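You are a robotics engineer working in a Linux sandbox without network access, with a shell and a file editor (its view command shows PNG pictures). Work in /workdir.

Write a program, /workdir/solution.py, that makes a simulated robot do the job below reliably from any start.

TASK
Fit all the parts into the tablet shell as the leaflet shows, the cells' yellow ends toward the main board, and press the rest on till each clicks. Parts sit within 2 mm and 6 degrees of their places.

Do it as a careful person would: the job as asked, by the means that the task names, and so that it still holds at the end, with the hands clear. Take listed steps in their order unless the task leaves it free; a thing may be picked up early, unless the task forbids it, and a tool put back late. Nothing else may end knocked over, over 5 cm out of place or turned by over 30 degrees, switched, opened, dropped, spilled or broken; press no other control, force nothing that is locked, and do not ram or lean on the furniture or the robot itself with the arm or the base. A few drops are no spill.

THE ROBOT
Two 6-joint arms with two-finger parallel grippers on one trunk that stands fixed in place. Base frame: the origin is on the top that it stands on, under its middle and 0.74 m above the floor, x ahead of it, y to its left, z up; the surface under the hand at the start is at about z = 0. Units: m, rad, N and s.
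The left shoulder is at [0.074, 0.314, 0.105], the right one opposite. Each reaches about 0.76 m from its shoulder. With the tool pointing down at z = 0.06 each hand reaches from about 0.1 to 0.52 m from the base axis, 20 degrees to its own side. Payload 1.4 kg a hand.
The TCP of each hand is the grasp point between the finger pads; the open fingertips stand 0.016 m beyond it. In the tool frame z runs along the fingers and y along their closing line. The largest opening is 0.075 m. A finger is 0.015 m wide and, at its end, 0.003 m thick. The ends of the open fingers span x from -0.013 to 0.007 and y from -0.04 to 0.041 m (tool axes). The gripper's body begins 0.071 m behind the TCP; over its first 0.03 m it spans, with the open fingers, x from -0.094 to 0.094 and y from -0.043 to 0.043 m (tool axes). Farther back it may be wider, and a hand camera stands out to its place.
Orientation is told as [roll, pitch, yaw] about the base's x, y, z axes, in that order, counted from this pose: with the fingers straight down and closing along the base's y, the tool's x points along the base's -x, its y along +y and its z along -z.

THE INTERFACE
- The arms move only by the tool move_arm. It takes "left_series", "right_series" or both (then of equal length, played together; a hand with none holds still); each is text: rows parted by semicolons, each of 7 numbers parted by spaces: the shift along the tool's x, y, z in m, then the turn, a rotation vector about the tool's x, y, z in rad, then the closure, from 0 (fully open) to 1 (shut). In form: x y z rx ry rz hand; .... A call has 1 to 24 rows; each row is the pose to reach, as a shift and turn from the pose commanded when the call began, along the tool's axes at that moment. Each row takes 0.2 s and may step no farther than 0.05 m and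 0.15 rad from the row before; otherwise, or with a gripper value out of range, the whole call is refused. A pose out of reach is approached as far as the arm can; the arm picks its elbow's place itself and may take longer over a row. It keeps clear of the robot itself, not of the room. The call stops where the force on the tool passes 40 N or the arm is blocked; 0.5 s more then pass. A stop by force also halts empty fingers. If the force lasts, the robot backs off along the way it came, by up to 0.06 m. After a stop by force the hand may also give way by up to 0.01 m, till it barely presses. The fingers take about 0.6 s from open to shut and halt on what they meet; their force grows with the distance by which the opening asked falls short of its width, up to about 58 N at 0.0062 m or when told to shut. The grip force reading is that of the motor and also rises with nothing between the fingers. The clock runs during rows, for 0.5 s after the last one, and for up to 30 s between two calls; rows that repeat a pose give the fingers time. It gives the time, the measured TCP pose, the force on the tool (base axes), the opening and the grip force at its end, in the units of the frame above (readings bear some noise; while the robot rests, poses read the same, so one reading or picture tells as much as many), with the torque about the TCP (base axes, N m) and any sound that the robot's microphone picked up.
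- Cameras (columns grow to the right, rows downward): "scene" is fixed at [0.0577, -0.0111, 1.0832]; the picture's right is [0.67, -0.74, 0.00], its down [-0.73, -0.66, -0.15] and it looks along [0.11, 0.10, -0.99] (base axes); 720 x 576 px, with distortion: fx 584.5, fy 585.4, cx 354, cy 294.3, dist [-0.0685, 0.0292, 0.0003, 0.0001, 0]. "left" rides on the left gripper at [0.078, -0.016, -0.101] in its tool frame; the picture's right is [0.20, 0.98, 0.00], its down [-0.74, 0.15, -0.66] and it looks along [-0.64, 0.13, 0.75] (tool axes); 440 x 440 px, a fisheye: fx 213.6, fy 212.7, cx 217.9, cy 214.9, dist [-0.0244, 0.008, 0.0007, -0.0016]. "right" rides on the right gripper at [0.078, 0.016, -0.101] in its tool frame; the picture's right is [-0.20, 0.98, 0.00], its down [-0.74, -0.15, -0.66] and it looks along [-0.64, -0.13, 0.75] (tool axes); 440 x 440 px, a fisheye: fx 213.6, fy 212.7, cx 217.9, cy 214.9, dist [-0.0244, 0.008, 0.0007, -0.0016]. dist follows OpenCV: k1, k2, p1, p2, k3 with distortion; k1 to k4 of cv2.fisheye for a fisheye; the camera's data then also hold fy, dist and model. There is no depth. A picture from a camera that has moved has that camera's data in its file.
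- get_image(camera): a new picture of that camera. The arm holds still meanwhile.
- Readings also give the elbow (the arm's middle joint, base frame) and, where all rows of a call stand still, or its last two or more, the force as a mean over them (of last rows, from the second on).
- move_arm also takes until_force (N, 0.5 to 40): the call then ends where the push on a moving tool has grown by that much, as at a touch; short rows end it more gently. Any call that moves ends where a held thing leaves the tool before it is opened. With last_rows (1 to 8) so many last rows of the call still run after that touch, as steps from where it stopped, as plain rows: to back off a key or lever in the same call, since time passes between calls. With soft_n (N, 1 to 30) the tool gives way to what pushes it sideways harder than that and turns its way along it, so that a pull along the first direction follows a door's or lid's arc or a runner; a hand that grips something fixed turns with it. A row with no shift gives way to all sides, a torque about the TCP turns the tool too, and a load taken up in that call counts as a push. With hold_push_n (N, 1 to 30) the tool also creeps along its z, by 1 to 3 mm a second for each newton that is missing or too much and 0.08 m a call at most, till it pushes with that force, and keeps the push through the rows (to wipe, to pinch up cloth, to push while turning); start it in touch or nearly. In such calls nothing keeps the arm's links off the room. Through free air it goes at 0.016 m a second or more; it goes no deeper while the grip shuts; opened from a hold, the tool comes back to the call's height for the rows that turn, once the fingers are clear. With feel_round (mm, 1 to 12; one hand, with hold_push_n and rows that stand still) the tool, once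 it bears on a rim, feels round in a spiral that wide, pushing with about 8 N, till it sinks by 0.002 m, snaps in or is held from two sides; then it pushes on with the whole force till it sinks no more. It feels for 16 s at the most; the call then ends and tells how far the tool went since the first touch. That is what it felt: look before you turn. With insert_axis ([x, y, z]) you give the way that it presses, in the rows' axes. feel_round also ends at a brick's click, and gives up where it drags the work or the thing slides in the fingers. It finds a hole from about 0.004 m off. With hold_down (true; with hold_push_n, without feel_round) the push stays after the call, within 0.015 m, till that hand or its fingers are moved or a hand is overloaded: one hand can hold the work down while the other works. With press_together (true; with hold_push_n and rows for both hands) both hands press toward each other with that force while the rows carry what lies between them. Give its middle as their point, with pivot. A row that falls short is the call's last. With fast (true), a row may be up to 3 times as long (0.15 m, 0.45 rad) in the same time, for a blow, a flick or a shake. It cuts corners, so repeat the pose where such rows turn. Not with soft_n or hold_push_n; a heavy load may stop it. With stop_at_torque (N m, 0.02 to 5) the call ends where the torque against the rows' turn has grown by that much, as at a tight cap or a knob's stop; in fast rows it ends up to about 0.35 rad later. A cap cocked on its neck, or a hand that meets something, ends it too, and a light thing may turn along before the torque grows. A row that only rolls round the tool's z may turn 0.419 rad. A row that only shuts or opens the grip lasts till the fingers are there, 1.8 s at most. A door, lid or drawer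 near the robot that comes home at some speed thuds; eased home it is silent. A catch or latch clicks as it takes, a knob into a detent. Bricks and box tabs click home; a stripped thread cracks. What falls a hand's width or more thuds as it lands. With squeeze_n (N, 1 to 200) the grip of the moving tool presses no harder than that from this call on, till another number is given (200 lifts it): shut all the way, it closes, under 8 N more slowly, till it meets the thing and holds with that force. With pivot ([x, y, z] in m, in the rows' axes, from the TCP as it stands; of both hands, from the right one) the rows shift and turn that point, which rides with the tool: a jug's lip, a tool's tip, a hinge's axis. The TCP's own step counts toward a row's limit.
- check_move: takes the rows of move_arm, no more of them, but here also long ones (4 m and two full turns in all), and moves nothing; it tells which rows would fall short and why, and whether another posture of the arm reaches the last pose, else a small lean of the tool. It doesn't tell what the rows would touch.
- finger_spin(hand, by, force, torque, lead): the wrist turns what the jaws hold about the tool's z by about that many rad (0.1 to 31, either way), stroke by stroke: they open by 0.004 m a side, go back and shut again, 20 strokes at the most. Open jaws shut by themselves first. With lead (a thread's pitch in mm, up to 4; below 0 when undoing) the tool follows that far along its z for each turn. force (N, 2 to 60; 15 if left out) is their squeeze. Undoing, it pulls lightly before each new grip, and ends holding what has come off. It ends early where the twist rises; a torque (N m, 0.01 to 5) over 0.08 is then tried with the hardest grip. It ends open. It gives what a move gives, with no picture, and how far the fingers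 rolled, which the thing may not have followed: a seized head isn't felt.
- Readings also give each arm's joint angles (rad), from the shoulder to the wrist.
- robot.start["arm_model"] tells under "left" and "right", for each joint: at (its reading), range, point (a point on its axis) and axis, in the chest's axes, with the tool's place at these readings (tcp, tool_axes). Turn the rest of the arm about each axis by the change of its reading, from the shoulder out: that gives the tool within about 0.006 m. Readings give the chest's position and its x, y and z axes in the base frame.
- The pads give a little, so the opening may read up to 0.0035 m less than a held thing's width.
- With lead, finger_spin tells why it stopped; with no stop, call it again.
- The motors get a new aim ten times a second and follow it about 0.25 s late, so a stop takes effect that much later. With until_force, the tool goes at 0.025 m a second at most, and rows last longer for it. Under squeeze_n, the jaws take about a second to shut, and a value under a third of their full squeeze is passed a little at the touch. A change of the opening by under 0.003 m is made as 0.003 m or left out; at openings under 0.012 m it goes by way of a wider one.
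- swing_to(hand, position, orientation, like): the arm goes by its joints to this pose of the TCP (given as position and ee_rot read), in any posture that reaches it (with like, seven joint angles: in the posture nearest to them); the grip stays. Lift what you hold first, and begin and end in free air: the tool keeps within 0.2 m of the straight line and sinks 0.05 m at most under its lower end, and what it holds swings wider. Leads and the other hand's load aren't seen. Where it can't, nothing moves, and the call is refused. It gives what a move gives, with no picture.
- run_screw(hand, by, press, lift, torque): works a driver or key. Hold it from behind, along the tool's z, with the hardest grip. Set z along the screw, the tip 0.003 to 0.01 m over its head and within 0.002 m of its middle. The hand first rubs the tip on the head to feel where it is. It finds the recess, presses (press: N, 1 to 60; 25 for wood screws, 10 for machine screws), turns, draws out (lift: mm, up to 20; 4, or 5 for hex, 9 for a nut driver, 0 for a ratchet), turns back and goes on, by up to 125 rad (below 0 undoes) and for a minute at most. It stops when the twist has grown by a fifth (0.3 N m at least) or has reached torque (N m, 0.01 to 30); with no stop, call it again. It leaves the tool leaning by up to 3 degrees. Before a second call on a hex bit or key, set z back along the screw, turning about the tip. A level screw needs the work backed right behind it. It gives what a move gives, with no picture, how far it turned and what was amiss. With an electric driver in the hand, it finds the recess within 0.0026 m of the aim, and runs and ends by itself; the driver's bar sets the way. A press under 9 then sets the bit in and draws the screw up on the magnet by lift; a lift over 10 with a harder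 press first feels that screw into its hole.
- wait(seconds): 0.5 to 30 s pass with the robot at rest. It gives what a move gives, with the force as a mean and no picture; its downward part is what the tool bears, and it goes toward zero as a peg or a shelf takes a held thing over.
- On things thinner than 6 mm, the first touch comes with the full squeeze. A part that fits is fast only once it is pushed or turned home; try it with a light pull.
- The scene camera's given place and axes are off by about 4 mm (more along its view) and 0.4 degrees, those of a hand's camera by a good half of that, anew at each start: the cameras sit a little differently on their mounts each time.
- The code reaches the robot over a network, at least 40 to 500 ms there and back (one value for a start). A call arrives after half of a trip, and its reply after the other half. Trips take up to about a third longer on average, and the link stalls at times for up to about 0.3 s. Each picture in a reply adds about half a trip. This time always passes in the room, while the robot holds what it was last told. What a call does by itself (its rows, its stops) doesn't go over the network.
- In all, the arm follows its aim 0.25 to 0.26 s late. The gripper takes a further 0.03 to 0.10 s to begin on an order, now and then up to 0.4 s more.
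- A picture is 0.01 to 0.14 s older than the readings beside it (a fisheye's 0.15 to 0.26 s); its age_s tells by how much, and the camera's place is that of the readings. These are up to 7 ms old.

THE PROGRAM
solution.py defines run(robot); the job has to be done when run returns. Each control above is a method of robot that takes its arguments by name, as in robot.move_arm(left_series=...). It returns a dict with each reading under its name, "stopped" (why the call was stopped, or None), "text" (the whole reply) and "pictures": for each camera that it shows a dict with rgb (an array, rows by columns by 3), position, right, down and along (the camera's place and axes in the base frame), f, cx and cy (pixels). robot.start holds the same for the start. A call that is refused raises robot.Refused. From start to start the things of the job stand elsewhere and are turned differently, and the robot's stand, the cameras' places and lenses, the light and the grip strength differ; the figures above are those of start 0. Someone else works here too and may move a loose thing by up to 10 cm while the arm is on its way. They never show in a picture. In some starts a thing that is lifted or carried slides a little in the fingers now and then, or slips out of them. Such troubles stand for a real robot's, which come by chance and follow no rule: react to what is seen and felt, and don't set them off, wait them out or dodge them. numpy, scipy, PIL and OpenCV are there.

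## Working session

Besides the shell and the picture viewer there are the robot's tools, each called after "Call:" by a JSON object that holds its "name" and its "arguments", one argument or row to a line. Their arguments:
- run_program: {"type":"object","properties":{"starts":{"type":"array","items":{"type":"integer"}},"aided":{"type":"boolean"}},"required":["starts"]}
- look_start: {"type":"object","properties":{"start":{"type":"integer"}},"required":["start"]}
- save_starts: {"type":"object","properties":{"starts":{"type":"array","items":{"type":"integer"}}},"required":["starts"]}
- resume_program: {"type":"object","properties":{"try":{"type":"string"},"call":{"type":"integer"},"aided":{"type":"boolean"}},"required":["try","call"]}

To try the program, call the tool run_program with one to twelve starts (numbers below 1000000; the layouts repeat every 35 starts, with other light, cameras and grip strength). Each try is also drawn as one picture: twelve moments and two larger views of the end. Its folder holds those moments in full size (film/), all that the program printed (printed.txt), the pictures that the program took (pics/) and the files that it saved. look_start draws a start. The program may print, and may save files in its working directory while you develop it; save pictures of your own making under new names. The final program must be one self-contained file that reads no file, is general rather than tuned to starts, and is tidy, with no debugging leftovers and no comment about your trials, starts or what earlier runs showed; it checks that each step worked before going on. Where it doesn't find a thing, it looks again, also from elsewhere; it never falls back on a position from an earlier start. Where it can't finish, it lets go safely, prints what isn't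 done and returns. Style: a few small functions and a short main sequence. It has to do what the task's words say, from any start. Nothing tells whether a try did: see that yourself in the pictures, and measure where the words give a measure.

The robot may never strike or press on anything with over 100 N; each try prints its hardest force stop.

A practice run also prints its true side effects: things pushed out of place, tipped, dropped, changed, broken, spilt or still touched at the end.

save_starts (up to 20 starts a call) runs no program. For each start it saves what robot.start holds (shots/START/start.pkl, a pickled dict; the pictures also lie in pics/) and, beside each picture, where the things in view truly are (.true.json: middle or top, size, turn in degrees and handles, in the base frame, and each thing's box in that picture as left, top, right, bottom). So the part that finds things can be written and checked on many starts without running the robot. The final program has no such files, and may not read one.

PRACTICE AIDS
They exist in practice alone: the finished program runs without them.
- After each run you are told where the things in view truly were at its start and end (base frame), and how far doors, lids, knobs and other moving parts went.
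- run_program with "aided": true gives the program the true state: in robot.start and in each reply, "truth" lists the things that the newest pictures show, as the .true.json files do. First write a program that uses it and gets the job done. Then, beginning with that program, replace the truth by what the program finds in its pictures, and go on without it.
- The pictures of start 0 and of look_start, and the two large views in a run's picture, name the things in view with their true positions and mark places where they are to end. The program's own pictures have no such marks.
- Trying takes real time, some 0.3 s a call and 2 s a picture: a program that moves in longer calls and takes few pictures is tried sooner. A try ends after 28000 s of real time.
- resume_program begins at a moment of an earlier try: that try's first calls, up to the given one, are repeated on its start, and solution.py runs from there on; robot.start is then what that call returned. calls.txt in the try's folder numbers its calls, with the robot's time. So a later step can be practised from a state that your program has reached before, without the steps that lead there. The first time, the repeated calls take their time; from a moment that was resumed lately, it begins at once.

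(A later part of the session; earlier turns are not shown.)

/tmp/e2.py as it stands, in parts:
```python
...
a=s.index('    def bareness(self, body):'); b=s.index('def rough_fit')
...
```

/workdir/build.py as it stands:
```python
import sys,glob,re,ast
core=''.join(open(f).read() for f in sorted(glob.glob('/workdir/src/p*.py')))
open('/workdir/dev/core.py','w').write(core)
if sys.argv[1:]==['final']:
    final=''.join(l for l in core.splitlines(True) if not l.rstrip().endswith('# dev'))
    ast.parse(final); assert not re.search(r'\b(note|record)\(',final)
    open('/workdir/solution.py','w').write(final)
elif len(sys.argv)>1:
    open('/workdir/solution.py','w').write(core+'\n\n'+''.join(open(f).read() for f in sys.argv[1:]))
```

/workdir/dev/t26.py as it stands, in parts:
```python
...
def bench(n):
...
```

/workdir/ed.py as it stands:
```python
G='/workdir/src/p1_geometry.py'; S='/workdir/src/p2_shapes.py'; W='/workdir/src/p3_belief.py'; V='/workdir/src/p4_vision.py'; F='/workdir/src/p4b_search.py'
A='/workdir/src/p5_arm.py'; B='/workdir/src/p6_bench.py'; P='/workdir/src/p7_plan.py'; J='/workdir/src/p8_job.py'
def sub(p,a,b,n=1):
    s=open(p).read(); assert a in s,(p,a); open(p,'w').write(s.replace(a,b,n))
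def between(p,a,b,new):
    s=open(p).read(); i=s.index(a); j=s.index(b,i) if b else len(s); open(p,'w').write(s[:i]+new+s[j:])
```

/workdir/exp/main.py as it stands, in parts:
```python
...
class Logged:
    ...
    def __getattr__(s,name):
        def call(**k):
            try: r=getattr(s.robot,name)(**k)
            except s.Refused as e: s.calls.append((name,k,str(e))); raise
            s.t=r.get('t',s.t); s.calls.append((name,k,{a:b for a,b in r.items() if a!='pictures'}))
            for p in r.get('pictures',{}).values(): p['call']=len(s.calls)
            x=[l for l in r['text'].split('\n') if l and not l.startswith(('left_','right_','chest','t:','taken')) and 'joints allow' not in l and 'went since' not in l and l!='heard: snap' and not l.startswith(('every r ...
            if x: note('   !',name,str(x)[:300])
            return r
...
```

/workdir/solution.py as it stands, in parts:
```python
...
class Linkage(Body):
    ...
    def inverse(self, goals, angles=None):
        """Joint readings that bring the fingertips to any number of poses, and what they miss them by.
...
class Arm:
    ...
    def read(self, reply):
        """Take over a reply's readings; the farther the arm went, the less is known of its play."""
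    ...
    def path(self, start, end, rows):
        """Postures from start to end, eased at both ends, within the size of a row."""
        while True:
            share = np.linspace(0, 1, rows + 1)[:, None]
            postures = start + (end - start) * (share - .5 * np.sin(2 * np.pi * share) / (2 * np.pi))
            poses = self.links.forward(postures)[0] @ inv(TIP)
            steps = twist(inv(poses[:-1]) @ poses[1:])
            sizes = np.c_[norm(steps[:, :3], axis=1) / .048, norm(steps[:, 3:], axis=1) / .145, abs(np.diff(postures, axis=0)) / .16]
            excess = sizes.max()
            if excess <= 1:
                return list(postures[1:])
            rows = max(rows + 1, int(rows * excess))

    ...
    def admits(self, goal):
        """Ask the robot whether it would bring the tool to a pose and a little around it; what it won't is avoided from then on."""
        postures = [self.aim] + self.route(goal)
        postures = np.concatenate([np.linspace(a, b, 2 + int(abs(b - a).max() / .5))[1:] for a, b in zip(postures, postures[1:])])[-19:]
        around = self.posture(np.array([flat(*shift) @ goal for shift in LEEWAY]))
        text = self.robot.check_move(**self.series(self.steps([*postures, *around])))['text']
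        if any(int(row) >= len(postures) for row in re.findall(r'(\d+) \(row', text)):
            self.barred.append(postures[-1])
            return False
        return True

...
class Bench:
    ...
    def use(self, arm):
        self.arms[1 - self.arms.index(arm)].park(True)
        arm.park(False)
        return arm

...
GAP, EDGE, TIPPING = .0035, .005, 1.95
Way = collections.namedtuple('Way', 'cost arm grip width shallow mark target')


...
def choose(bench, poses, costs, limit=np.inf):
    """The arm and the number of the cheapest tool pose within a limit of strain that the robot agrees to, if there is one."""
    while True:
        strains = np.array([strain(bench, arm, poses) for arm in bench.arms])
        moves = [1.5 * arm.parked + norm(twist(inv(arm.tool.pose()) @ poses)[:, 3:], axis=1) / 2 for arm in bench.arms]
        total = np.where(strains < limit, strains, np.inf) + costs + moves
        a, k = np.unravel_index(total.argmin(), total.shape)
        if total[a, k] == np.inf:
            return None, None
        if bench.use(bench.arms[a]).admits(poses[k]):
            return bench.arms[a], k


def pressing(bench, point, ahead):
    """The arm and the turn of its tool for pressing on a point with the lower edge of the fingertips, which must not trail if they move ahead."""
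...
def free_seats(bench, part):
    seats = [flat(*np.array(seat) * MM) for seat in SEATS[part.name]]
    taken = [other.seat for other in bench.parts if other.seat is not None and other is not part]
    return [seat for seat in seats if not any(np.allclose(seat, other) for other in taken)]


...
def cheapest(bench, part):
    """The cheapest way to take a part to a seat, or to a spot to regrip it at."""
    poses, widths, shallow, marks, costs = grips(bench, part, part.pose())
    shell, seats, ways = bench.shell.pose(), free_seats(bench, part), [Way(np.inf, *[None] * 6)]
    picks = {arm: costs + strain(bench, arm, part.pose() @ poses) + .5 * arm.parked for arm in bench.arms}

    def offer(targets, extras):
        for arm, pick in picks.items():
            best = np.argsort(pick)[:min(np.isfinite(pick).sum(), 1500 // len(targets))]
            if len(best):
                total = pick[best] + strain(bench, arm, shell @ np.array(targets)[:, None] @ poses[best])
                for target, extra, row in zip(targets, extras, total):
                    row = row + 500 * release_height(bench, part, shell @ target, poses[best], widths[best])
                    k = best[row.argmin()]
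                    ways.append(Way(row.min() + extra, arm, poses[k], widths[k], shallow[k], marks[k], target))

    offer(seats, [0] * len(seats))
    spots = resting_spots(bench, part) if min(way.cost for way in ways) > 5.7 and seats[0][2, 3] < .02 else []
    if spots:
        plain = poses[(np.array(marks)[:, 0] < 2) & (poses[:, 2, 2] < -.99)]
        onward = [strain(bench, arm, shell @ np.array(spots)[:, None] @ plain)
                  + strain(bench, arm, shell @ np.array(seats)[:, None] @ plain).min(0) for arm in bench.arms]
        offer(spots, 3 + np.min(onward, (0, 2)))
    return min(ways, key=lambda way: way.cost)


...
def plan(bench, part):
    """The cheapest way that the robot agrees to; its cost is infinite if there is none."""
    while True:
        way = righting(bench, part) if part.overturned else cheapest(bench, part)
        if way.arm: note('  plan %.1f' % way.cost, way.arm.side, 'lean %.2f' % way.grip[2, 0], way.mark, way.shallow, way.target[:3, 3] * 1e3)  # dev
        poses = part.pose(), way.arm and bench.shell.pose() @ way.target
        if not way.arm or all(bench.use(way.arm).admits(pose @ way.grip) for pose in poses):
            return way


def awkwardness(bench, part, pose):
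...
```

```bash
cd /workdir && cp -r src bak/src_ctx15c_flip && cp bak/src_ctx15b/*.py src/ && cat > /tmp/e4.py <<'EOF'
from ed import *
sub(A,'''            self.barred.append(postures[-1])
            return False
''','''            self.barred.append(self.links.inverse(goal)[0])
            return False
''')
sub(P,'''Way = collections.namedtuple('Way', 'cost arm grip width shallow mark target')
''','''REFUSALS = 30
Way = collections.namedtuple('Way', 'cost arm grip width shallow mark target')
NO_WAY = Way(np.inf, *[None] * 6)
''')
sub(P,'''    while True:
        strains =''','''    for _ in range(REFUSALS):
        strains =''')
sub(P,'''            return None, None
        if bench.use(bench.arms[a]).admits(poses[k]):
            return bench.arms[a], k
''','''            break
        if bench.use(bench.arms[a]).admits(poses[k]):
            return bench.arms[a], k
    return None, None
''')
sub(P,"free_seats(bench, part), [Way(np.inf, *[None] * 6)]","free_seats(bench, part), [NO_WAY]")
sub(P,'''    while True:
        way = cheapest(bench, part)''','''    for _ in range(REFUSALS):
        way = cheapest(bench, part)''')
sub(P,'''for pose in poses):
            return way
''','''for pose in poses):
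            return way
    return NO_WAY
''')
sub('exp/main.py',"        def call(**k):\n","        def call(**k):\n            if len(s.calls)>2500: raise RuntimeError('call cap')\n")
EOF
PYTHONPATH=. python3 /tmp/e4.py
python3 build.py exp/main.py && (cd dev && timeout 200 python3 t26.py "[3]" | cut -c1-170) && python3 build.py final && wc solution.py && python3 -m py_compile solution.py && echo compiled
grep -n -i -E "note\(|record\(|# dev|open\(|pickle|truth|LOG\b|start [0-9]|TODO" solution.py; echo "--- comments"; grep -n "#" solution.py | cut -c1-150; echo "--- head"; sed -n 1,22p solution.py
python3 - <<'EOF'
import ast,builtins,re,collections
s=open('/workdir/solution.py').read(); t=ast.parse(s)
used=collections.Counter(re.findall(r'[A-Za-z_]\w*',s))
defs=[n.name for n in ast.walk(t) if isinstance(n,(ast.FunctionDef,ast.ClassDef))]+[x.id for n in t.body if isinstance(n,ast.Assign) for g in n.targets for x in ast.walk(g) if isinstance(x,ast.Name)]+[(a.asname or a.name) for n in t.body if isinstance(n,(ast.Import,ast.ImportFrom)) for a in n.names]
print('unused',[d for d in defs if used[d]<2])
stores={n.id for n in ast.walk(t) if isinstance(n,ast.Name) and isinstance(n.ctx,ast.Store)}|{a.arg for n in ast.walk(t) if isinstance(n,ast.arguments) for a in n.args+n.kwonlyargs+[x for x in (n.vararg,n.kwarg) if x]}|set(defs)|set(dir(builtins))|{n.name for n in ast.walk(t) if isinstance(n,ast.ExceptHandler)}
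print('undefined',{n.id for n in ast.walk(t) if isinstance(n,ast.Name)}-stores)
EOF
```

```text
3 5s mabo:L3h6/0.1 chbo:L2s ce:L4 ce:R2 mo:L2 laca:L2 smca:L5/0.1 sp:L2 sp:L2 sp:L2 sp:L2 loca:R6/0.3 shca:L4/0.2 lori:R2/0.1 shri:R2/0.1 shri:R8/0.3 sp:R4/0.2
 1768 11775 89714 solution.py
compiled
497:        """Slope and curvature of each point's blurred log-likelihood, outliers discounted."""
1203:        arm, k = choose(self, poses, -3 * np.log(shown @ weights + 1e-9), 2.5)
--- comments
17:# ---------------------------------------------------------------- geometry
104:# ---------------------------------------------------------------- shapes (mm), as the leaflet shows them
113:# In the leaflet's order: the places in the shell, whose x runs to the right and y toward the main board.
129:# The pedestals of the two trays, with the turn (degrees) of what lies on each.
187:# Where a part can be gripped: x, y, quarter turns of the hand, width, top of the gripped sides, lowest fingertip.
247:# ---------------------------------------------------------------- belief
324:# ---------------------------------------------------------------- fitting shapes to a picture
612:# ---------------------------------------------------------------- searching a picture
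670:# ---------------------------------------------------------------- arms
844:            # Nearly straight, the elbow takes its own place: the aim is then where it went.
949:# ---------------------------------------------------------------- what lies where
1251:# ---------------------------------------------------------------- choosing a grip
1435:# ---------------------------------------------------------------- the job
--- head
import collections
import contextlib
import copy
import itertools
import re
import time

import cv2
import numpy as np
from numpy.linalg import inv, norm
from scipy import fft, optimize
from scipy.spatial.transform import Rotation

MM = 1e-3


# ---------------------------------------------------------------- geometry

def frame(shift=(0, 0, 0), turn=(0, 0, 0)):
    """4 x 4 pose from a shift and a rotation vector or matrix."""
    pose = np.eye(4)
    pose[:3, :3] = turn if np.ndim(turn) == 2 else cv2.Rodrigues(np.array(turn, float))[0]
unused []
undefined set()
```

```bash
cd /workdir && wc -l solution.py && python3 -m py_compile solution.py && echo ok && ls
```

```text
1768 solution.py
ok
__pycache__
bak
build.py
dev
ed.py
exp
lg.py
ls.py
pics
runs
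shots
solution.py
src
st.py
start0
tab.py
v
```

Call:
{"name": "run_program", "arguments": {
  "starts": [400,401]
}}

```text
start 400: the program ran to its end; ended at 739 s after 660 calls; force stops 0; side effects: none; picture: runs/055_start400/film.png
truly, at the start (base frame, m): battery cell middle [0.213, -0.062, 0.006], turned 113.0 degrees; battery cell middle [0.307, 0.236, 0.006], turned 16.0 degrees; main board middle [0.338, -0.575, 0.016], turned -68.0 degrees; short ribbon middle [0.178, -0.492, 0.013], turned -103.0 degrees; short ribbon middle [0.168, -0.535, 0.013], turned -103.0 degrees; speaker box middle [0.32, 0.111, 0.015], turned -90.0 degrees; speaker box middle [0.32, 0.067, 0.015], turned -90.0 degrees; speaker box middle [0.32, 0.023, 0.015], turned -90.0 degrees; speaker box middle [0.32, -0.021, 0.015], turned -90.0 degrees; large camera middle [0.25, 0.045, 0.015], turned -90.0 degrees; small camera middle [0.25, -0.005, 0.015], turned -90.0 degrees; vibration motor middle [0.25, 0.095, 0.014], turned -90.0 degrees; charging board middle [0.193, -0.428, 0.014], turned 77.0 degrees; long ribbon middle [0.298, -0.57, 0.013], turned -103.0 degrees; long shield can middle [0.247, -0.495, 0.013], turned -103.0 degrees; short shield can middle [0.261, -0.437, 0.013], turned -103.0 degrees
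truly, at the end (base frame, m): battery cell middle [0.301, -0.25, 0.02], turned -90.0 degrees; battery cell middle [0.301, -0.17, 0.02], turned -90.0 degrees; main board middle [0.363, -0.21, 0.021], turned -90.0 degrees; short ribbon middle [0.34, -0.17, 0.024], turned -91.0 degrees; short ribbon middle [0.341, -0.25, 0.024], turned -90.0 degrees; speaker box middle [0.363, -0.309, 0.021], turned -90.0 degrees; speaker box middle [0.267, -0.309, 0.021], turned -90.0 degrees; speaker box middle [0.363, -0.111, 0.021], turned -91.0 degrees; speaker box middle [0.267, -0.111, 0.021], turned -90.0 degrees; large camera middle [0.365, -0.14, 0.021], turned -90.0 degrees; small camera middle [0.365, -0.28, 0.02], turned -91.0 degrees; vibration motor middle [0.315, -0.111, 0.02], turned -90.0 degrees; charging board middle [0.248, -0.21, 0.02], turned -90.0 degrees; long ribbon middle [0.302, -0.21, 0.024], turned -90.0 degrees; copper heat spreader middle [0.369, -0.207, 0.024], turned -90.0 degrees; leaflet middle [0.609, -0.289, 0.133], turned -90.0 degrees

start 401: the program ran to its end; ended at 1141 s after 786 calls; force stops 0; side effects: none; picture: runs/055_start401/film.png
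truly, at the start (base frame, m): battery cell middle [0.084, 0.089, 0.005], turned 139.0 degrees; battery cell middle [0.453, 0.169, 0.002], turned 13.0 degrees; main board middle [0.206, -0.317, 0.005], turned -127.0 degrees; short ribbon middle [0.201, -0.511, 0.013], turned -84.0 degrees; short ribbon middle [0.205, -0.555, 0.013], turned -84.0 degrees; speaker box middle [0.214, 0.108, 0.015], turned -82.0 degrees; speaker box middle [0.22, 0.065, 0.015], turned -82.0 degrees; speaker box middle [0.226, 0.021, 0.015], turned -82.0 degrees; speaker box middle [0.232, -0.022, 0.015], turned -82.0 degrees; large camera middle [0.154, 0.033, 0.015], turned -82.0 degrees; small camera middle [0.161, -0.016, 0.015], turned -82.0 degrees; vibration motor middle [0.147, 0.083, 0.014], turned -82.0 degrees; charging board middle [0.194, -0.446, 0.014], turned 96.0 degrees; long ribbon middle [0.34, -0.545, 0.013], turned -84.0 degrees; long shield can middle [0.267, -0.491, 0.013], turned -84.0 degrees; short shield can middle [0.261, -0.432, 0.013], turned -84.0 degrees
truly, at the end (base frame, m): battery cell middle [0.301, -0.17, 0.02], turned -90.0 degrees; battery cell middle [0.301, -0.25, 0.02], turned -90.0 degrees; main board middle [0.363, -0.21, 0.021], turned -90.0 degrees; short ribbon middle [0.34, -0.25, 0.024], turned -90.0 degrees; short ribbon middle [0.341, -0.17, 0.024], turned -89.0 degrees; speaker box middle [0.267, -0.111, 0.021], turned -90.0 degrees; speaker box middle [0.363, -0.111, 0.021], turned -90.0 degrees; speaker box middle [0.267, -0.309, 0.021], turned -90.0 degrees; speaker box middle [0.363, -0.309, 0.021], turned -90.0 degrees; large camera middle [0.365, -0.14, 0.021], turned -90.0 degrees; small camera middle [0.365, -0.28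, 0.02], turned -90.0 degrees; vibration motor middle [0.315, -0.111, 0.02], turned -90.0 degrees; charging board middle [0.248, -0.21, 0.02], turned -91.0 degrees; long ribbon middle [0.302, -0.21, 0.024], turned -90.0 degrees; short shield can middle [0.369, -0.232, 0.023], turned -90.0 degrees; copper heat spreader middle [0.369, -0.207, 0.024], turned -90.0 degrees
```

```bash
cd /workdir && for s in 400 401; do echo == $s; cat runs/055_start$s/printed.txt; ls runs/055_start$s | head; done
```

```text
== 400
calls.txt
film
film.png
pics
printed.txt
solution.py
== 401
calls.txt
film
film.png
pics
printed.txt
solution.py
```

View /workdir/runs/055_start400/film.png

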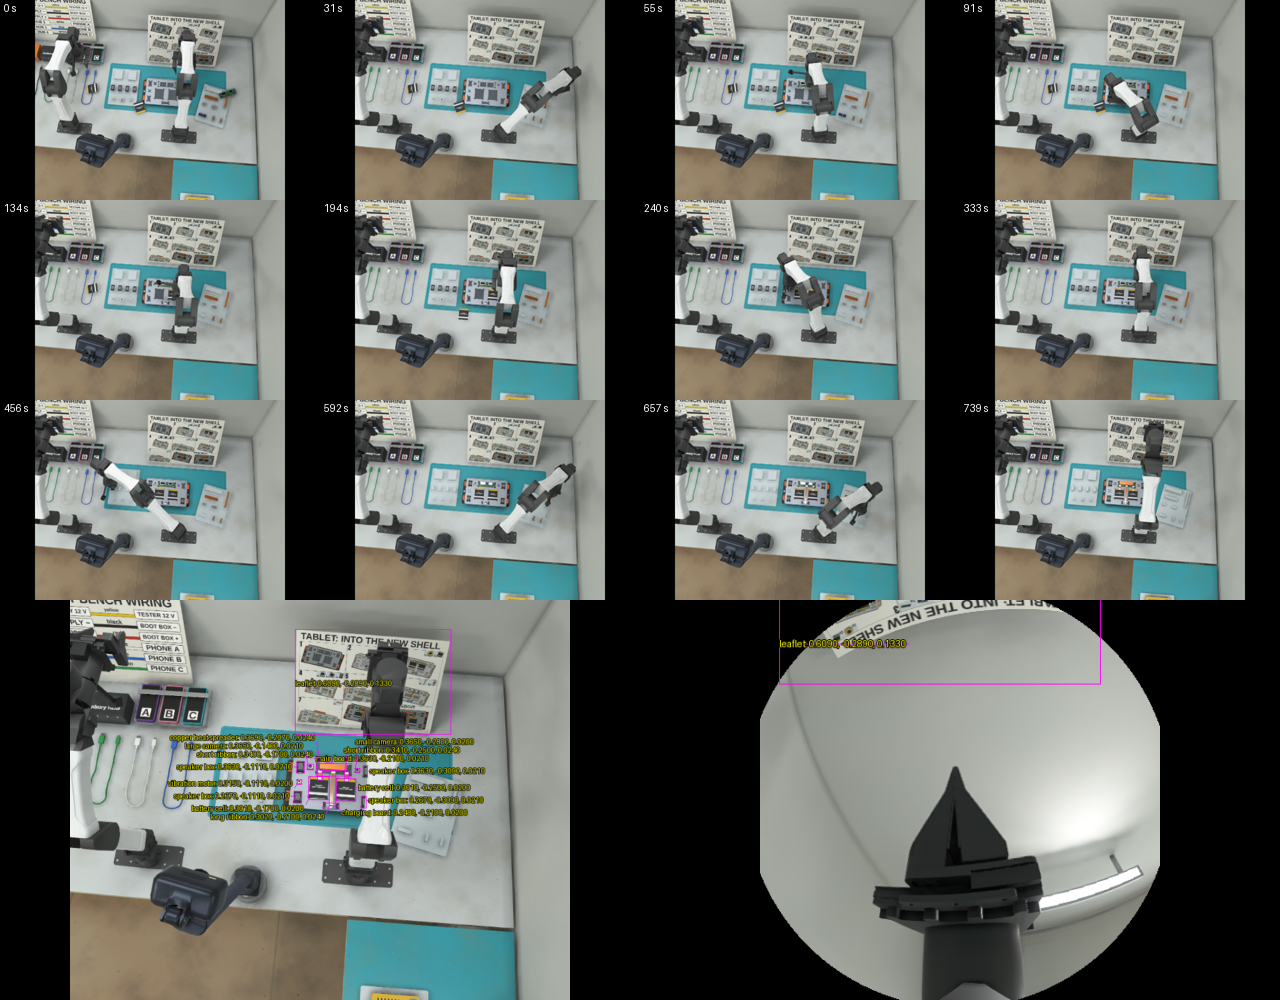

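View /workdir/runs/055_start401/film.png

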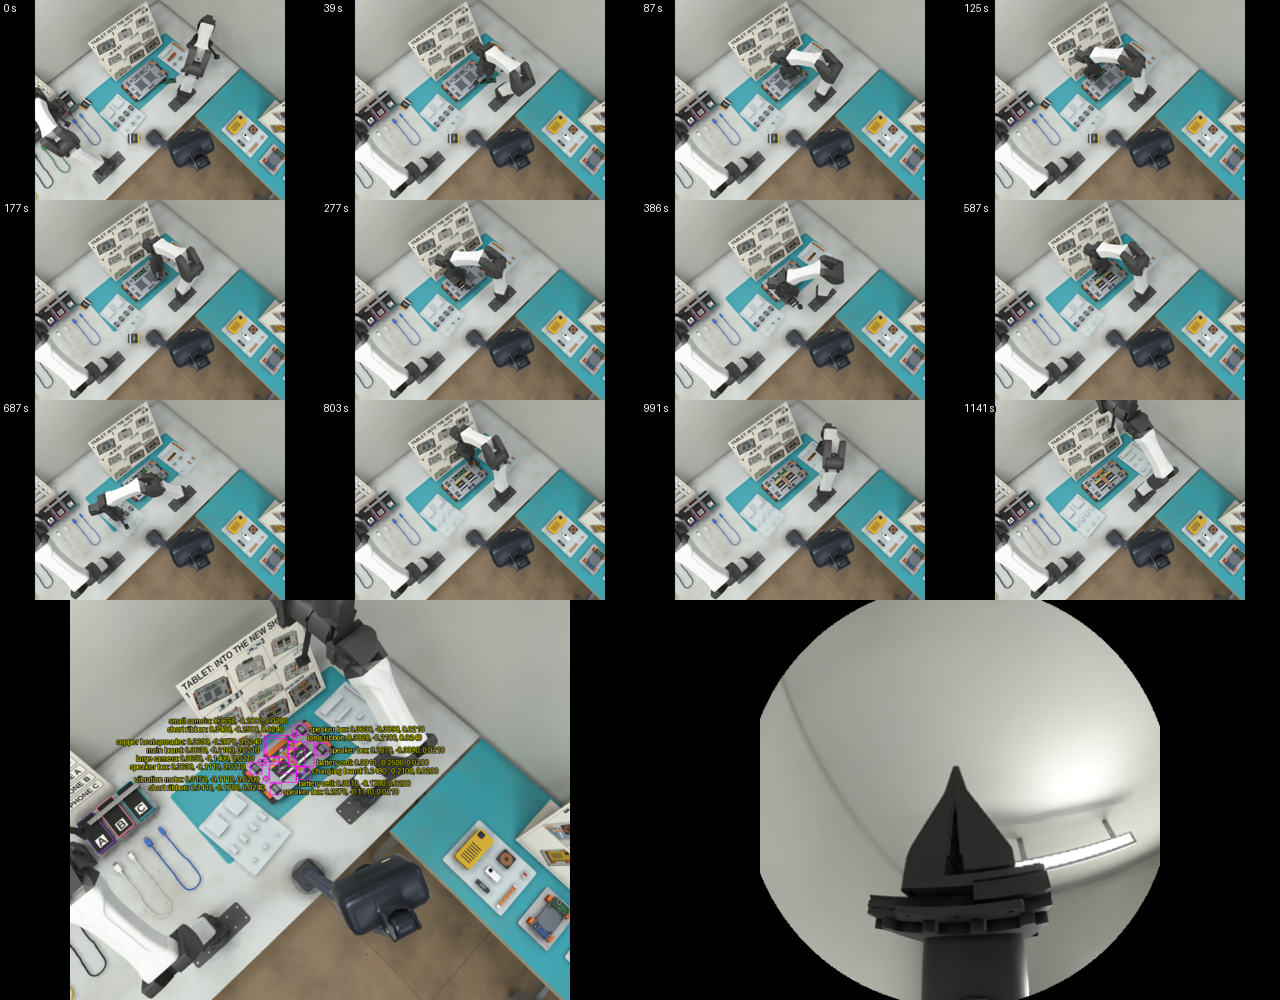

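```bash
cd /workdir && head -c 1500 runs/055_start400/calls.txt; echo; grep -ci "click\|snap" runs/055_start400/calls.txt; ls runs/055_start400/film; ls runs/055_start400/pics | tail -5; ls runs/055_start400/pics | wc -l
```

```text
1 0.8 s swing_to
2 1.1 s get_image
3 2.0 s swing_to
4 2.4 s get_image
5 2.6 s get_image
6 3.7 s get_image
7 4.3 s get_image
8 18.5 s move_arm
9 22.3 s move_arm
10 22.4 s check_move
11 22.5 s check_move
12 26.4 s move_arm
13 26.7 s get_image
14 28.5 s move_arm
15 29.6 s move_arm
16 29.8 s get_image
17 31.1 s move_arm
18 31.4 s get_image
19 32.7 s move_arm
20 33.0 s get_image
21 34.4 s move_arm
22 36.6 s move_arm
23 38.6 s move_arm
24 38.9 s get_image
25 40.3 s move_arm
26 41.1 s swing_to
27 44.8 s move_arm
28 45.0 s get_image
29 46.5 s move_arm
30 46.8 s get_image
31 48.1 s move_arm
32 48.4 s get_image
33 49.9 s move_arm
34 50.9 s move_arm
35 51.3 s get_image
36 51.8 s check_move
37 52.7 s move_arm
38 53.7 s move_arm
39 54.0 s get_image
40 55.4 s move_arm
41 55.7 s get_image
42 57.0 s move_arm
43 59.2 s move_arm
44 61.4 s move_arm
45 62.6 s move_arm
46 63.8 s move_arm
47 64.7 s swing_to
48 65.0 s get_image
49 65.6 s check_move
50 65.7 s check_move
51 68.3 s move_arm
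52 68.6 s get_image
53 70.8 s move_arm
54 71.9 s move_arm
55 72.3 s get_image
56 73.6 s move_arm
57 73.9 s get_image
58 75.2 s move_arm
59 75.5 s get_image
60 78.0 s move_arm
61 78.4 s get_image
62 80.3 s move_arm
63 85.7 s move_arm
64 89.0 s move_arm
65 89.2 s get_image
66 91.2 s move_arm
67 91.5 s get_image
68 93.0 s move_arm
69 93.3 s get_image
70 95.0 s move_arm
71 96.0 s move_arm
72 96.3 s get_image
73 96.8 s check_move
74 98.2 s move_arm
75 99.3 s move_arm
76 99.6 s get_image
77 101.0 s move_arm
78 101.3 s ge
0
00_0s.png
01_31s.png
02_55s.png
03_91s.png
04_134s.png
05_194s.png
06_240s.png
07_333s.png
08_456s.png
09_592s.png
10_657s.png
11_739s.png
700_right.png
702_right.json
702_right.png
708_right.json
708_right.png
474
```

```bash
cd /workdir && cat src/p8*.py
```

```text
# ---------------------------------------------------------------- the job

AWKWARD = 12
NUDGED = [3, 3, 1.5, 60, 60, 100]


def slid(part):
    """How far a held part may have moved between the fingers."""
    x, y = abs(part.local[1, :2])
    return [.5 + 1.5 * y, .5 + 1.5 * x, 2, 60 + 40 * x, 60 + 40 * y, 30]


def close_in(bench, arm, part, goal, tolerance, tries):
    """Move and look till the tool, or the part that it holds, is where the goal wants it; false if it won't get there."""
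    held = part.parent is arm.tool
    for attempt in range(tries + 4):
        if not arm.go(goal()):
            return False
        part.loosen([.03, .03, .1, 3, 3, 3] if held else [.15, .15, .1, 3, 3, 3])
        seen = bench.look(arm, part, slid(part), blind=part.name in SHINY) if held else bench.look(arm, part, steady=True)
        point = part.local if held else np.eye(4)
        miss = twist(inv(goal() @ point) @ arm.tool.pose() @ point) / MM
        note('   miss', miss, '%.2f' % seen)  # dev
        if 0 <= seen < part.faint / 4 and not held:
            return False
        if seen >= 0 and (abs(miss) < np.array(tolerance) * (1 + attempt / 10 + (attempt >= tries) / 2)).all():
            return True
    return False


def approach(bench, part):
    """Bring a hand over a part and choose a way to take it as it is seen from there; None if it is not there."""
    for _ in range(4):
        way, before = plan(bench, part), part.pose()
        if not way.arm:
            break
        way.arm.opening = min(OPEN, way.width + .02)
        way.arm.travel(raised(before @ way.grip, .045))
        part.loosen([1, 1, .2, 10, 10, 25])
        seen = bench.look(way.arm, part, [8, 8, 2, 80, 80, 150])
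        if seen < 0:
            part.failed.append(way.mark)
        elif seen < part.faint / (3 if part.parent in bench.trays and not part.failed else 1):
            part.failed += [way.mark] * bool(part.decoys)
            return None
        elif norm(twist(inv(before) @ part.pose()) / [.006, .006, .002, .06, .06, .1]) < 1.5:
            break
    return way


def clasp(bench, part, way):
    """Close the fingers; tells where the part sits between them, seen while it still lies at its known height."""
    arm, closing = way.arm, way.grip[:3, 1]
    if way.shallow:
        arm.go(part.pose() @ way.grip)
        arm.push(min(5 + 5 * len(part.failed), 4 / max(.18, abs(way.grip[2, 0]))))
    arm.grip(0)
    off = twist(inv(part.pose()) @ arm.tool.pose() @ inv(way.grip))
    note('   closed', arm.width, off * 1e3, 'plan z %.1f' % (way.grip[2, 3] * 1e3), arm.force)  # dev
    if abs(arm.width - way.width) > .003:
        arm.grip(min(OPEN, way.width + 2 * GAP))
        return None
    part.nudge(np.r_[closing * (closing @ off[:3]), 0, 0, off[5]])
    along, across = abs(closing[1::-1]).round(), abs(closing[:2]).round()
    part.loosen([*.25 + 4 * across, .05, 8, 8, 80])
    bench.world.tie(part, arm.tool, part.seen_from(arm.tool), [*.1 + 99 * along, 99, 999, 999, 999 if part.name == 'motor' else 6])
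    bench.look(arm, part)
    note('   clasp', twist(way.grip @ part.seen_from(arm.tool)) * 1e3)  # dev
    return part.seen_from(arm.tool)


def descend(bench, part, way, pose, gap=GAP, tolerance=(2, 1.5, 1.3)):
    """Bring the open fingers down to where they are to shut, given the pose to take the part at."""
    arm, above = way.arm, lambda height: lambda: raised(pose() @ way.grip, height)
    arm.grip(min(OPEN, way.width + 2 * gap + .001))
    return (close_in(bench, arm, part, above(.011), [1.3, 1.3, 3, 40, 40, 40], 4)
            and close_in(bench, arm, part, above(.003 * way.shallow), np.r_[tolerance, 60, 60, 40] + np.eye(6)[2] * way.shallow, 4))


def tucked(bench, part):
    """The shift that draws a part out from under the shell's edge; zero if it is free."""
    x, y, z = apply(part.seen_from(bench.shell), part.underside(1, 21)).T
    depth = np.where((abs(x) < .125) & (z < .014), .085 - abs(y), 0).max()
    return bench.shell.pose()[:3, 1] * np.sign(y.mean()) * (depth + .004) * (depth > 0)


def straddles(part, way):
    """True if the open fingers stand on both sides of a part, nearly as low as they are to."""
    return (abs(twist(inv(part.pose() @ way.grip) @ way.arm.tool.pose())[:3]) < GAP).all()


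def pick(bench, part, way):
    """Take a part and lift it; false unless it is in the fingers."""
    if not (descend(bench, part, way, part.pose) or part.failed and straddles(part, way)):
        return False
    arm, held, aside = way.arm, clasp(bench, part, way), tucked(bench, part)
    if held is not None and aside.any():
        note('   tucked', aside * 1e3)  # dev
        arm.shift(aside + (0, 0, .005), (.2, .5, .8, 1, 1))
    if way.shallow or aside.any():
        arm.ease()
    else:
        arm.rise(.035, 4)
    if held is not None and holds(way):
        part.put(arm.tool, held, [.15, .15, .5, 25, 25, 10])
    return part.parent is arm.tool


def place(bench, part, way):
    """Carry the held part to just over its target; false if it doesn't get there."""
    arm, target = way.arm, lambda: bench.shell.pose() @ way.target
    above = lambda height: lambda: raised(target() @ inv(part.local), height)
    if not arm.travel(above(.03)()) or not holds(way):
        return False
    seen = bench.look(arm, part, slid(part))
    height = release_height(bench, part, target(), inv(part.local), way.width)
    note('   in hand', twist(way.grip @ part.local) * 1e3, 'release', height, '%.2f' % seen)  # dev
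    slack = 3 if not way.target[2, 3] else .35 if part.name == 'cell' else .5
    return (close_in(bench, arm, part, above(height + .005), [2, 2, 3, 60, 60, 60], 2) and
            close_in(bench, arm, part, above(height), [slack, slack, max(1.2, slack), 40, 40, slack / part.radius], 10))


def holds(way):
    return way.arm.width > way.width - .003


def lower(bench, part, way):
    """Bring a held part straight down till it is just clear of what lies below."""
    arm, others = way.arm, bench.known(part)
    footprint, height = bench.ground(part, part.pose(), 1)
    room = min(*apply(part.pose(), footprint)[:, 2] - height, finger_room(arm.tool.pose(), way.width, .002, others))
    arm.go(raised(arm.tool.pose(), min(0, .004 - room)), 4)


def release(bench, part, way):
    """Open as wide as there is room, come clear and see where the part lies; false if it is not seen."""
    arm, tool = way.arm, way.arm.tool.pose()
    note('   drop', holds(way) and offset(bench, part, way.target))  # dev
    gaps = [gap for gap in (.006, .004, .003) if finger_room(tool, way.width, gap, bench.known(part)) > 0
            and finger_room(tool, way.width + 2 * gap, 0, [part]) > -MM]
    if holds(way) and norm(offset(bench, part, way.target)[:2]) < 5:
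        pose = part.seen_from(bench.shell)
        part.put(bench.shell, flat(*pose[:2, 3], way.target[2, 3] + MM, heading(pose)), [1, 1, 1, 25, 25, 25])
    else:
        bench.settle(part)
    arm.grip(min(OPEN, way.width + 2 * max(gaps, default=.002)))
    arm.rise(.022)
    return bench.look(arm, part, NUDGED) > part.faint / 2


def touch(bench, part, spot, ahead=(0, 0, 0), wanted=lambda: True):
    """Set shut fingertips on a spot of a part if that is still wanted after a look; gives their arm if they got there."""
    point = lambda: apply(part.pose(), [*spot[:2], .01])
    arm, turn = pressing(bench, point() - [0, 0, .007], ahead)
    if arm is None:
        return None

    def above(height=.0035):
        pose = flat(*point()) @ turn
        return raised(pose, height - finger_room(pose, 0, 0, bench.known()))

    arm.opening = 0
    arm.travel(above(.025))
    if not any(arm.grip(0) and arm.width < .004 for _ in range(5)):
        arm.grip(arm.width + .008)
    part.loosen([.5, .5, .2, 5, 5, 15])
    bench.look(arm, part, NUDGED if part.seat is None else None)
    note('   laid', offset(bench, part, min(free_seats(bench, part), key=lambda seat: norm(offset(bench, part, seat)[:2]))))  # dev
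    if part.found and not arm.opening and wanted() and close_in(bench, arm, part, above, [1.2, 1.2, 1.7, 90, 90, 90], 5):
        arm.go(above(0))
        return arm


def shove(bench, part):
    """Push a part to where it is easier to take, as over the edge of a tray; false if that can't be done."""
    push = better_place(bench, part)
    arm = push and touch(bench, part, *push)
    if arm:
        shift, start = push[1], arm.tool.pose()
        note('   drag', push[0] * 1e3, shift * 1e3)  # dev
        arm.push(4)
        arm.push(4, shift + .003 * unit(shift), 24)
        moved = (arm.tool.pose() - start)[:2, 3] - .003 * unit(shift)[:2]
        arm.ease()
        part.put(None, flat(*moved) @ part.pose(), [4, 4, 2, 50, 50, 100])
    return bool(arm)


def carry(bench, part):
    """Take a part to its seat or a place to regrip it; false if it is then not seen."""
    way = approach(bench, part)
    if not way:
        part.decoys.append(part.place())
        return False
    part.last = part.pose()
    if way.cost > AWKWARD and shove(bench, part):
        return True
    if not way.arm:
        part.decoys.append(part.place())
        return False
    if not pick(bench, part, way):
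        part.failed.append(way.mark)
        if not way.arm.go(raised(part.pose() @ way.grip, .03)):
            way.arm.ease()
        part.loosen([2, 2, .5, 30, 30, 60])
        return True
    if not any(place(bench, part, way) for _ in range(3) if holds(way)) and holds(way):
        lower(bench, part, way)
    part.last = part.pose()
    return release(bench, part, way)


def offset(bench, part, seat):
    return twist(inv(bench.shell.pose() @ seat) @ part.pose()) / MM


def seat_near(bench, part, within=6):
    """The seat that a part lies squarely in, within so many mm, if any."""
    for seat in free_seats(bench, part) if part.found else []:
        off = offset(bench, part, seat)
        if norm(off[:2]) < within and (abs(off[5]) < 80 or part.name == 'motor'):
            return seat


def astray(bench, part, seat):
    """How far a part's shift and its turn each take it from a seat, in mm."""
    off = offset(bench, part, seat)
    return norm(off[:2]), .6 * abs(off[5]) * part.radius * (part.name != 'motor')


def centre(bench, part, seat):
    """Square a part that lies beside its seat by narrowing the fingers till one is at the seat's edge; false if they can't."""
    off, home = offset(bench, part, seat)[:3] * (MM, MM, 0), lambda: raised(bench.shell.pose() @ seat, MM / 2)
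    gap, (shifted, turned) = .0025 + max(.0016, abs(off).max()), astray(bench, part, seat)
    poses, widths, shallow, marks, costs = grips(bench, part, home(), gap, False)
    across = poses[:, :3, 1] @ off
    useful = ((abs(across) > .55 * norm(off)) | (turned > shifted)) & (costs < 9) & (widths / 2 + abs(across) < OPEN / 2 - .0015)
    arm, k = choose(bench, home() @ poses, np.where(useful, costs - 2000 * abs(across), np.inf))
    if arm is None:
        return False
    side = np.sign(across[k]) * (shifted > turned)
    way = Way(0, arm, poses[k] @ flat(y=-side * MM / 2), widths[k], shallow[k], marks[k], seat)
    note('   centre', off * 1e3, arm.side, way.mark, way.shallow)  # dev
    arm.opening = opening = min(OPEN, way.width + 2 * gap + .001)
    arm.travel(raised(home() @ way.grip, .025))
    if bench.look(arm, part, NUDGED) and descend(bench, part, way, home, gap, (1.5, .5, .7)):
        if way.shallow:
            arm.go(home() @ way.grip)
            arm.push(3)
        aside = twist(inv(home() @ poses[k]) @ arm.tool.pose())[1]
        arm.grip(way.width + 2 * max(0, -side * aside), 6)
        note('   squeezed', arm.width * 1e3, aside * 1e3, twist(inv(home() @ poses[k]) @ arm.tool.pose()) * 1e3)  # dev
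        arm.grip(opening)
        part.nudge(np.r_[-poses[k, :3, 1] * across[k], 0, 0, -offset(bench, part, seat)[5] * MM / 2])
    arm.ease()
    part.loosen([1, 1, .7, 30, 30, 20])
    bench.look(arm, part, NUDGED)
    note('   centred', offset(bench, part, seat))  # dev
    return True


def press(bench, part):
    """Press the middle of a part that lies in its seat, ever harder, till it clicks."""
    arm, heard = touch(bench, part, (0, 0), wanted=lambda: seat_near(bench, part, 1.8) is not None), len(bench.sounds)
    if arm is None:
        return
    for force in (13, 22, 30, 30):
        if 'snap' in bench.sounds[heard:] or not arm.push(force):
            break
        note('   press', (0, 0), force, arm.force, bench.sounds[heard:])  # dev
    arm.ease()
    if 'snap' not in bench.sounds[heard:]:
        part.loosen([.7, .7, .7, 20, 20, 20])
        bench.look(arm, part, NUDGED)


def fitted(bench, part, heard):
    """True if a part is in a seat: a cell lying flat in it, anything else having clicked since so many sounds."""
    seat = seat_near(bench, part)
    if seat is not None and part.name == 'cell':
        return (abs(offset(bench, part, seat)) < [.9, .9, 1.2, 20, 20, 25]).all()
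    return seat is not None and bench.sounds[heard:][-1:] == ['snap']


def fasten(bench, part, heard):
    """If a part lies at a seat, get it home; true if it is then fitted."""
    note('   lies', offset(bench, part, min(free_seats(bench, part), key=lambda seat: norm(offset(bench, part, seat)[:2]))))  # dev
    presses, allowed = 0, 1.1
    for attempt in range(8):
        seat = seat_near(bench, part)
        if seat is None or fitted(bench, part, heard):
            break
        miss = max(astray(bench, part, seat))
        if (part.name == 'cell' or miss > allowed) and attempt < 7 and centre(bench, part, seat):
            presses, allowed = 0, 1.6
        elif miss < 1.6 and part.name != 'cell' and presses < 3:
            press(bench, part)
            presses, allowed = presses + 1, 0 if presses else .7
        else:
            break
    if not fitted(bench, part, heard):
        return False
    part.seat = seat_near(bench, part)
    part.put(bench.shell, part.seat, [.3, .3, .2, 3, 3, 8])
    bench.look(next(arm for arm in bench.arms if not arm.parked), part)
    note('   DONE', part.name, offset(bench, part, part.seat))  # dev
    return True


def fit_in(bench, part):
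    """Get one part into a seat, however often it has to be found and taken again."""
    part.last, heard = part.pose(), len(bench.sounds)
    for attempt in range(15):
        note('PART', part.name, attempt)  # dev
        if not (part.found and carry(bench, part)):
            part.found = False
            part.put(None, part.last, NUDGED)
            bench.seek([part], part.place(), NEARBY)
        if fasten(bench, part, heard):
            return
    raise Unfinished(f'the {part.name} does not stay in its seat')


def secure(bench, last):
    """Press again, nearest first, as long as a part that has clicked is heard to have come loose."""
    latched = [part for part in bench.parts if part.seat is not None and part.name != 'cell']
    loose = lambda: bench.sounds.count('snap') - bench.sounds.count('pop') < len(latched)
    for part in sorted(latched, key=lambda part: norm(part.place() - last.place())):
        if loose():
            note('SECURE', part.name)  # dev
            press(bench, part)
    if loose():
        raise Unfinished('a part has come loose')


def assemble(bench):
    for part in sorted(bench.parts, key=lambda part: (list(SEATS).index(part.name), -part.place()[2])):
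        fit_in(bench, part)
        secure(bench, part)


def run(robot):
    bench = Bench(robot)
    try:
        bench.survey()
        assemble(bench)
    except Unfinished as trouble:
        print(f'Stopped, as {trouble}. Not fitted:', ', '.join(part.name for part in bench.parts if part.seat is None))
    for arm in bench.arms:
        arm.park(True)
```

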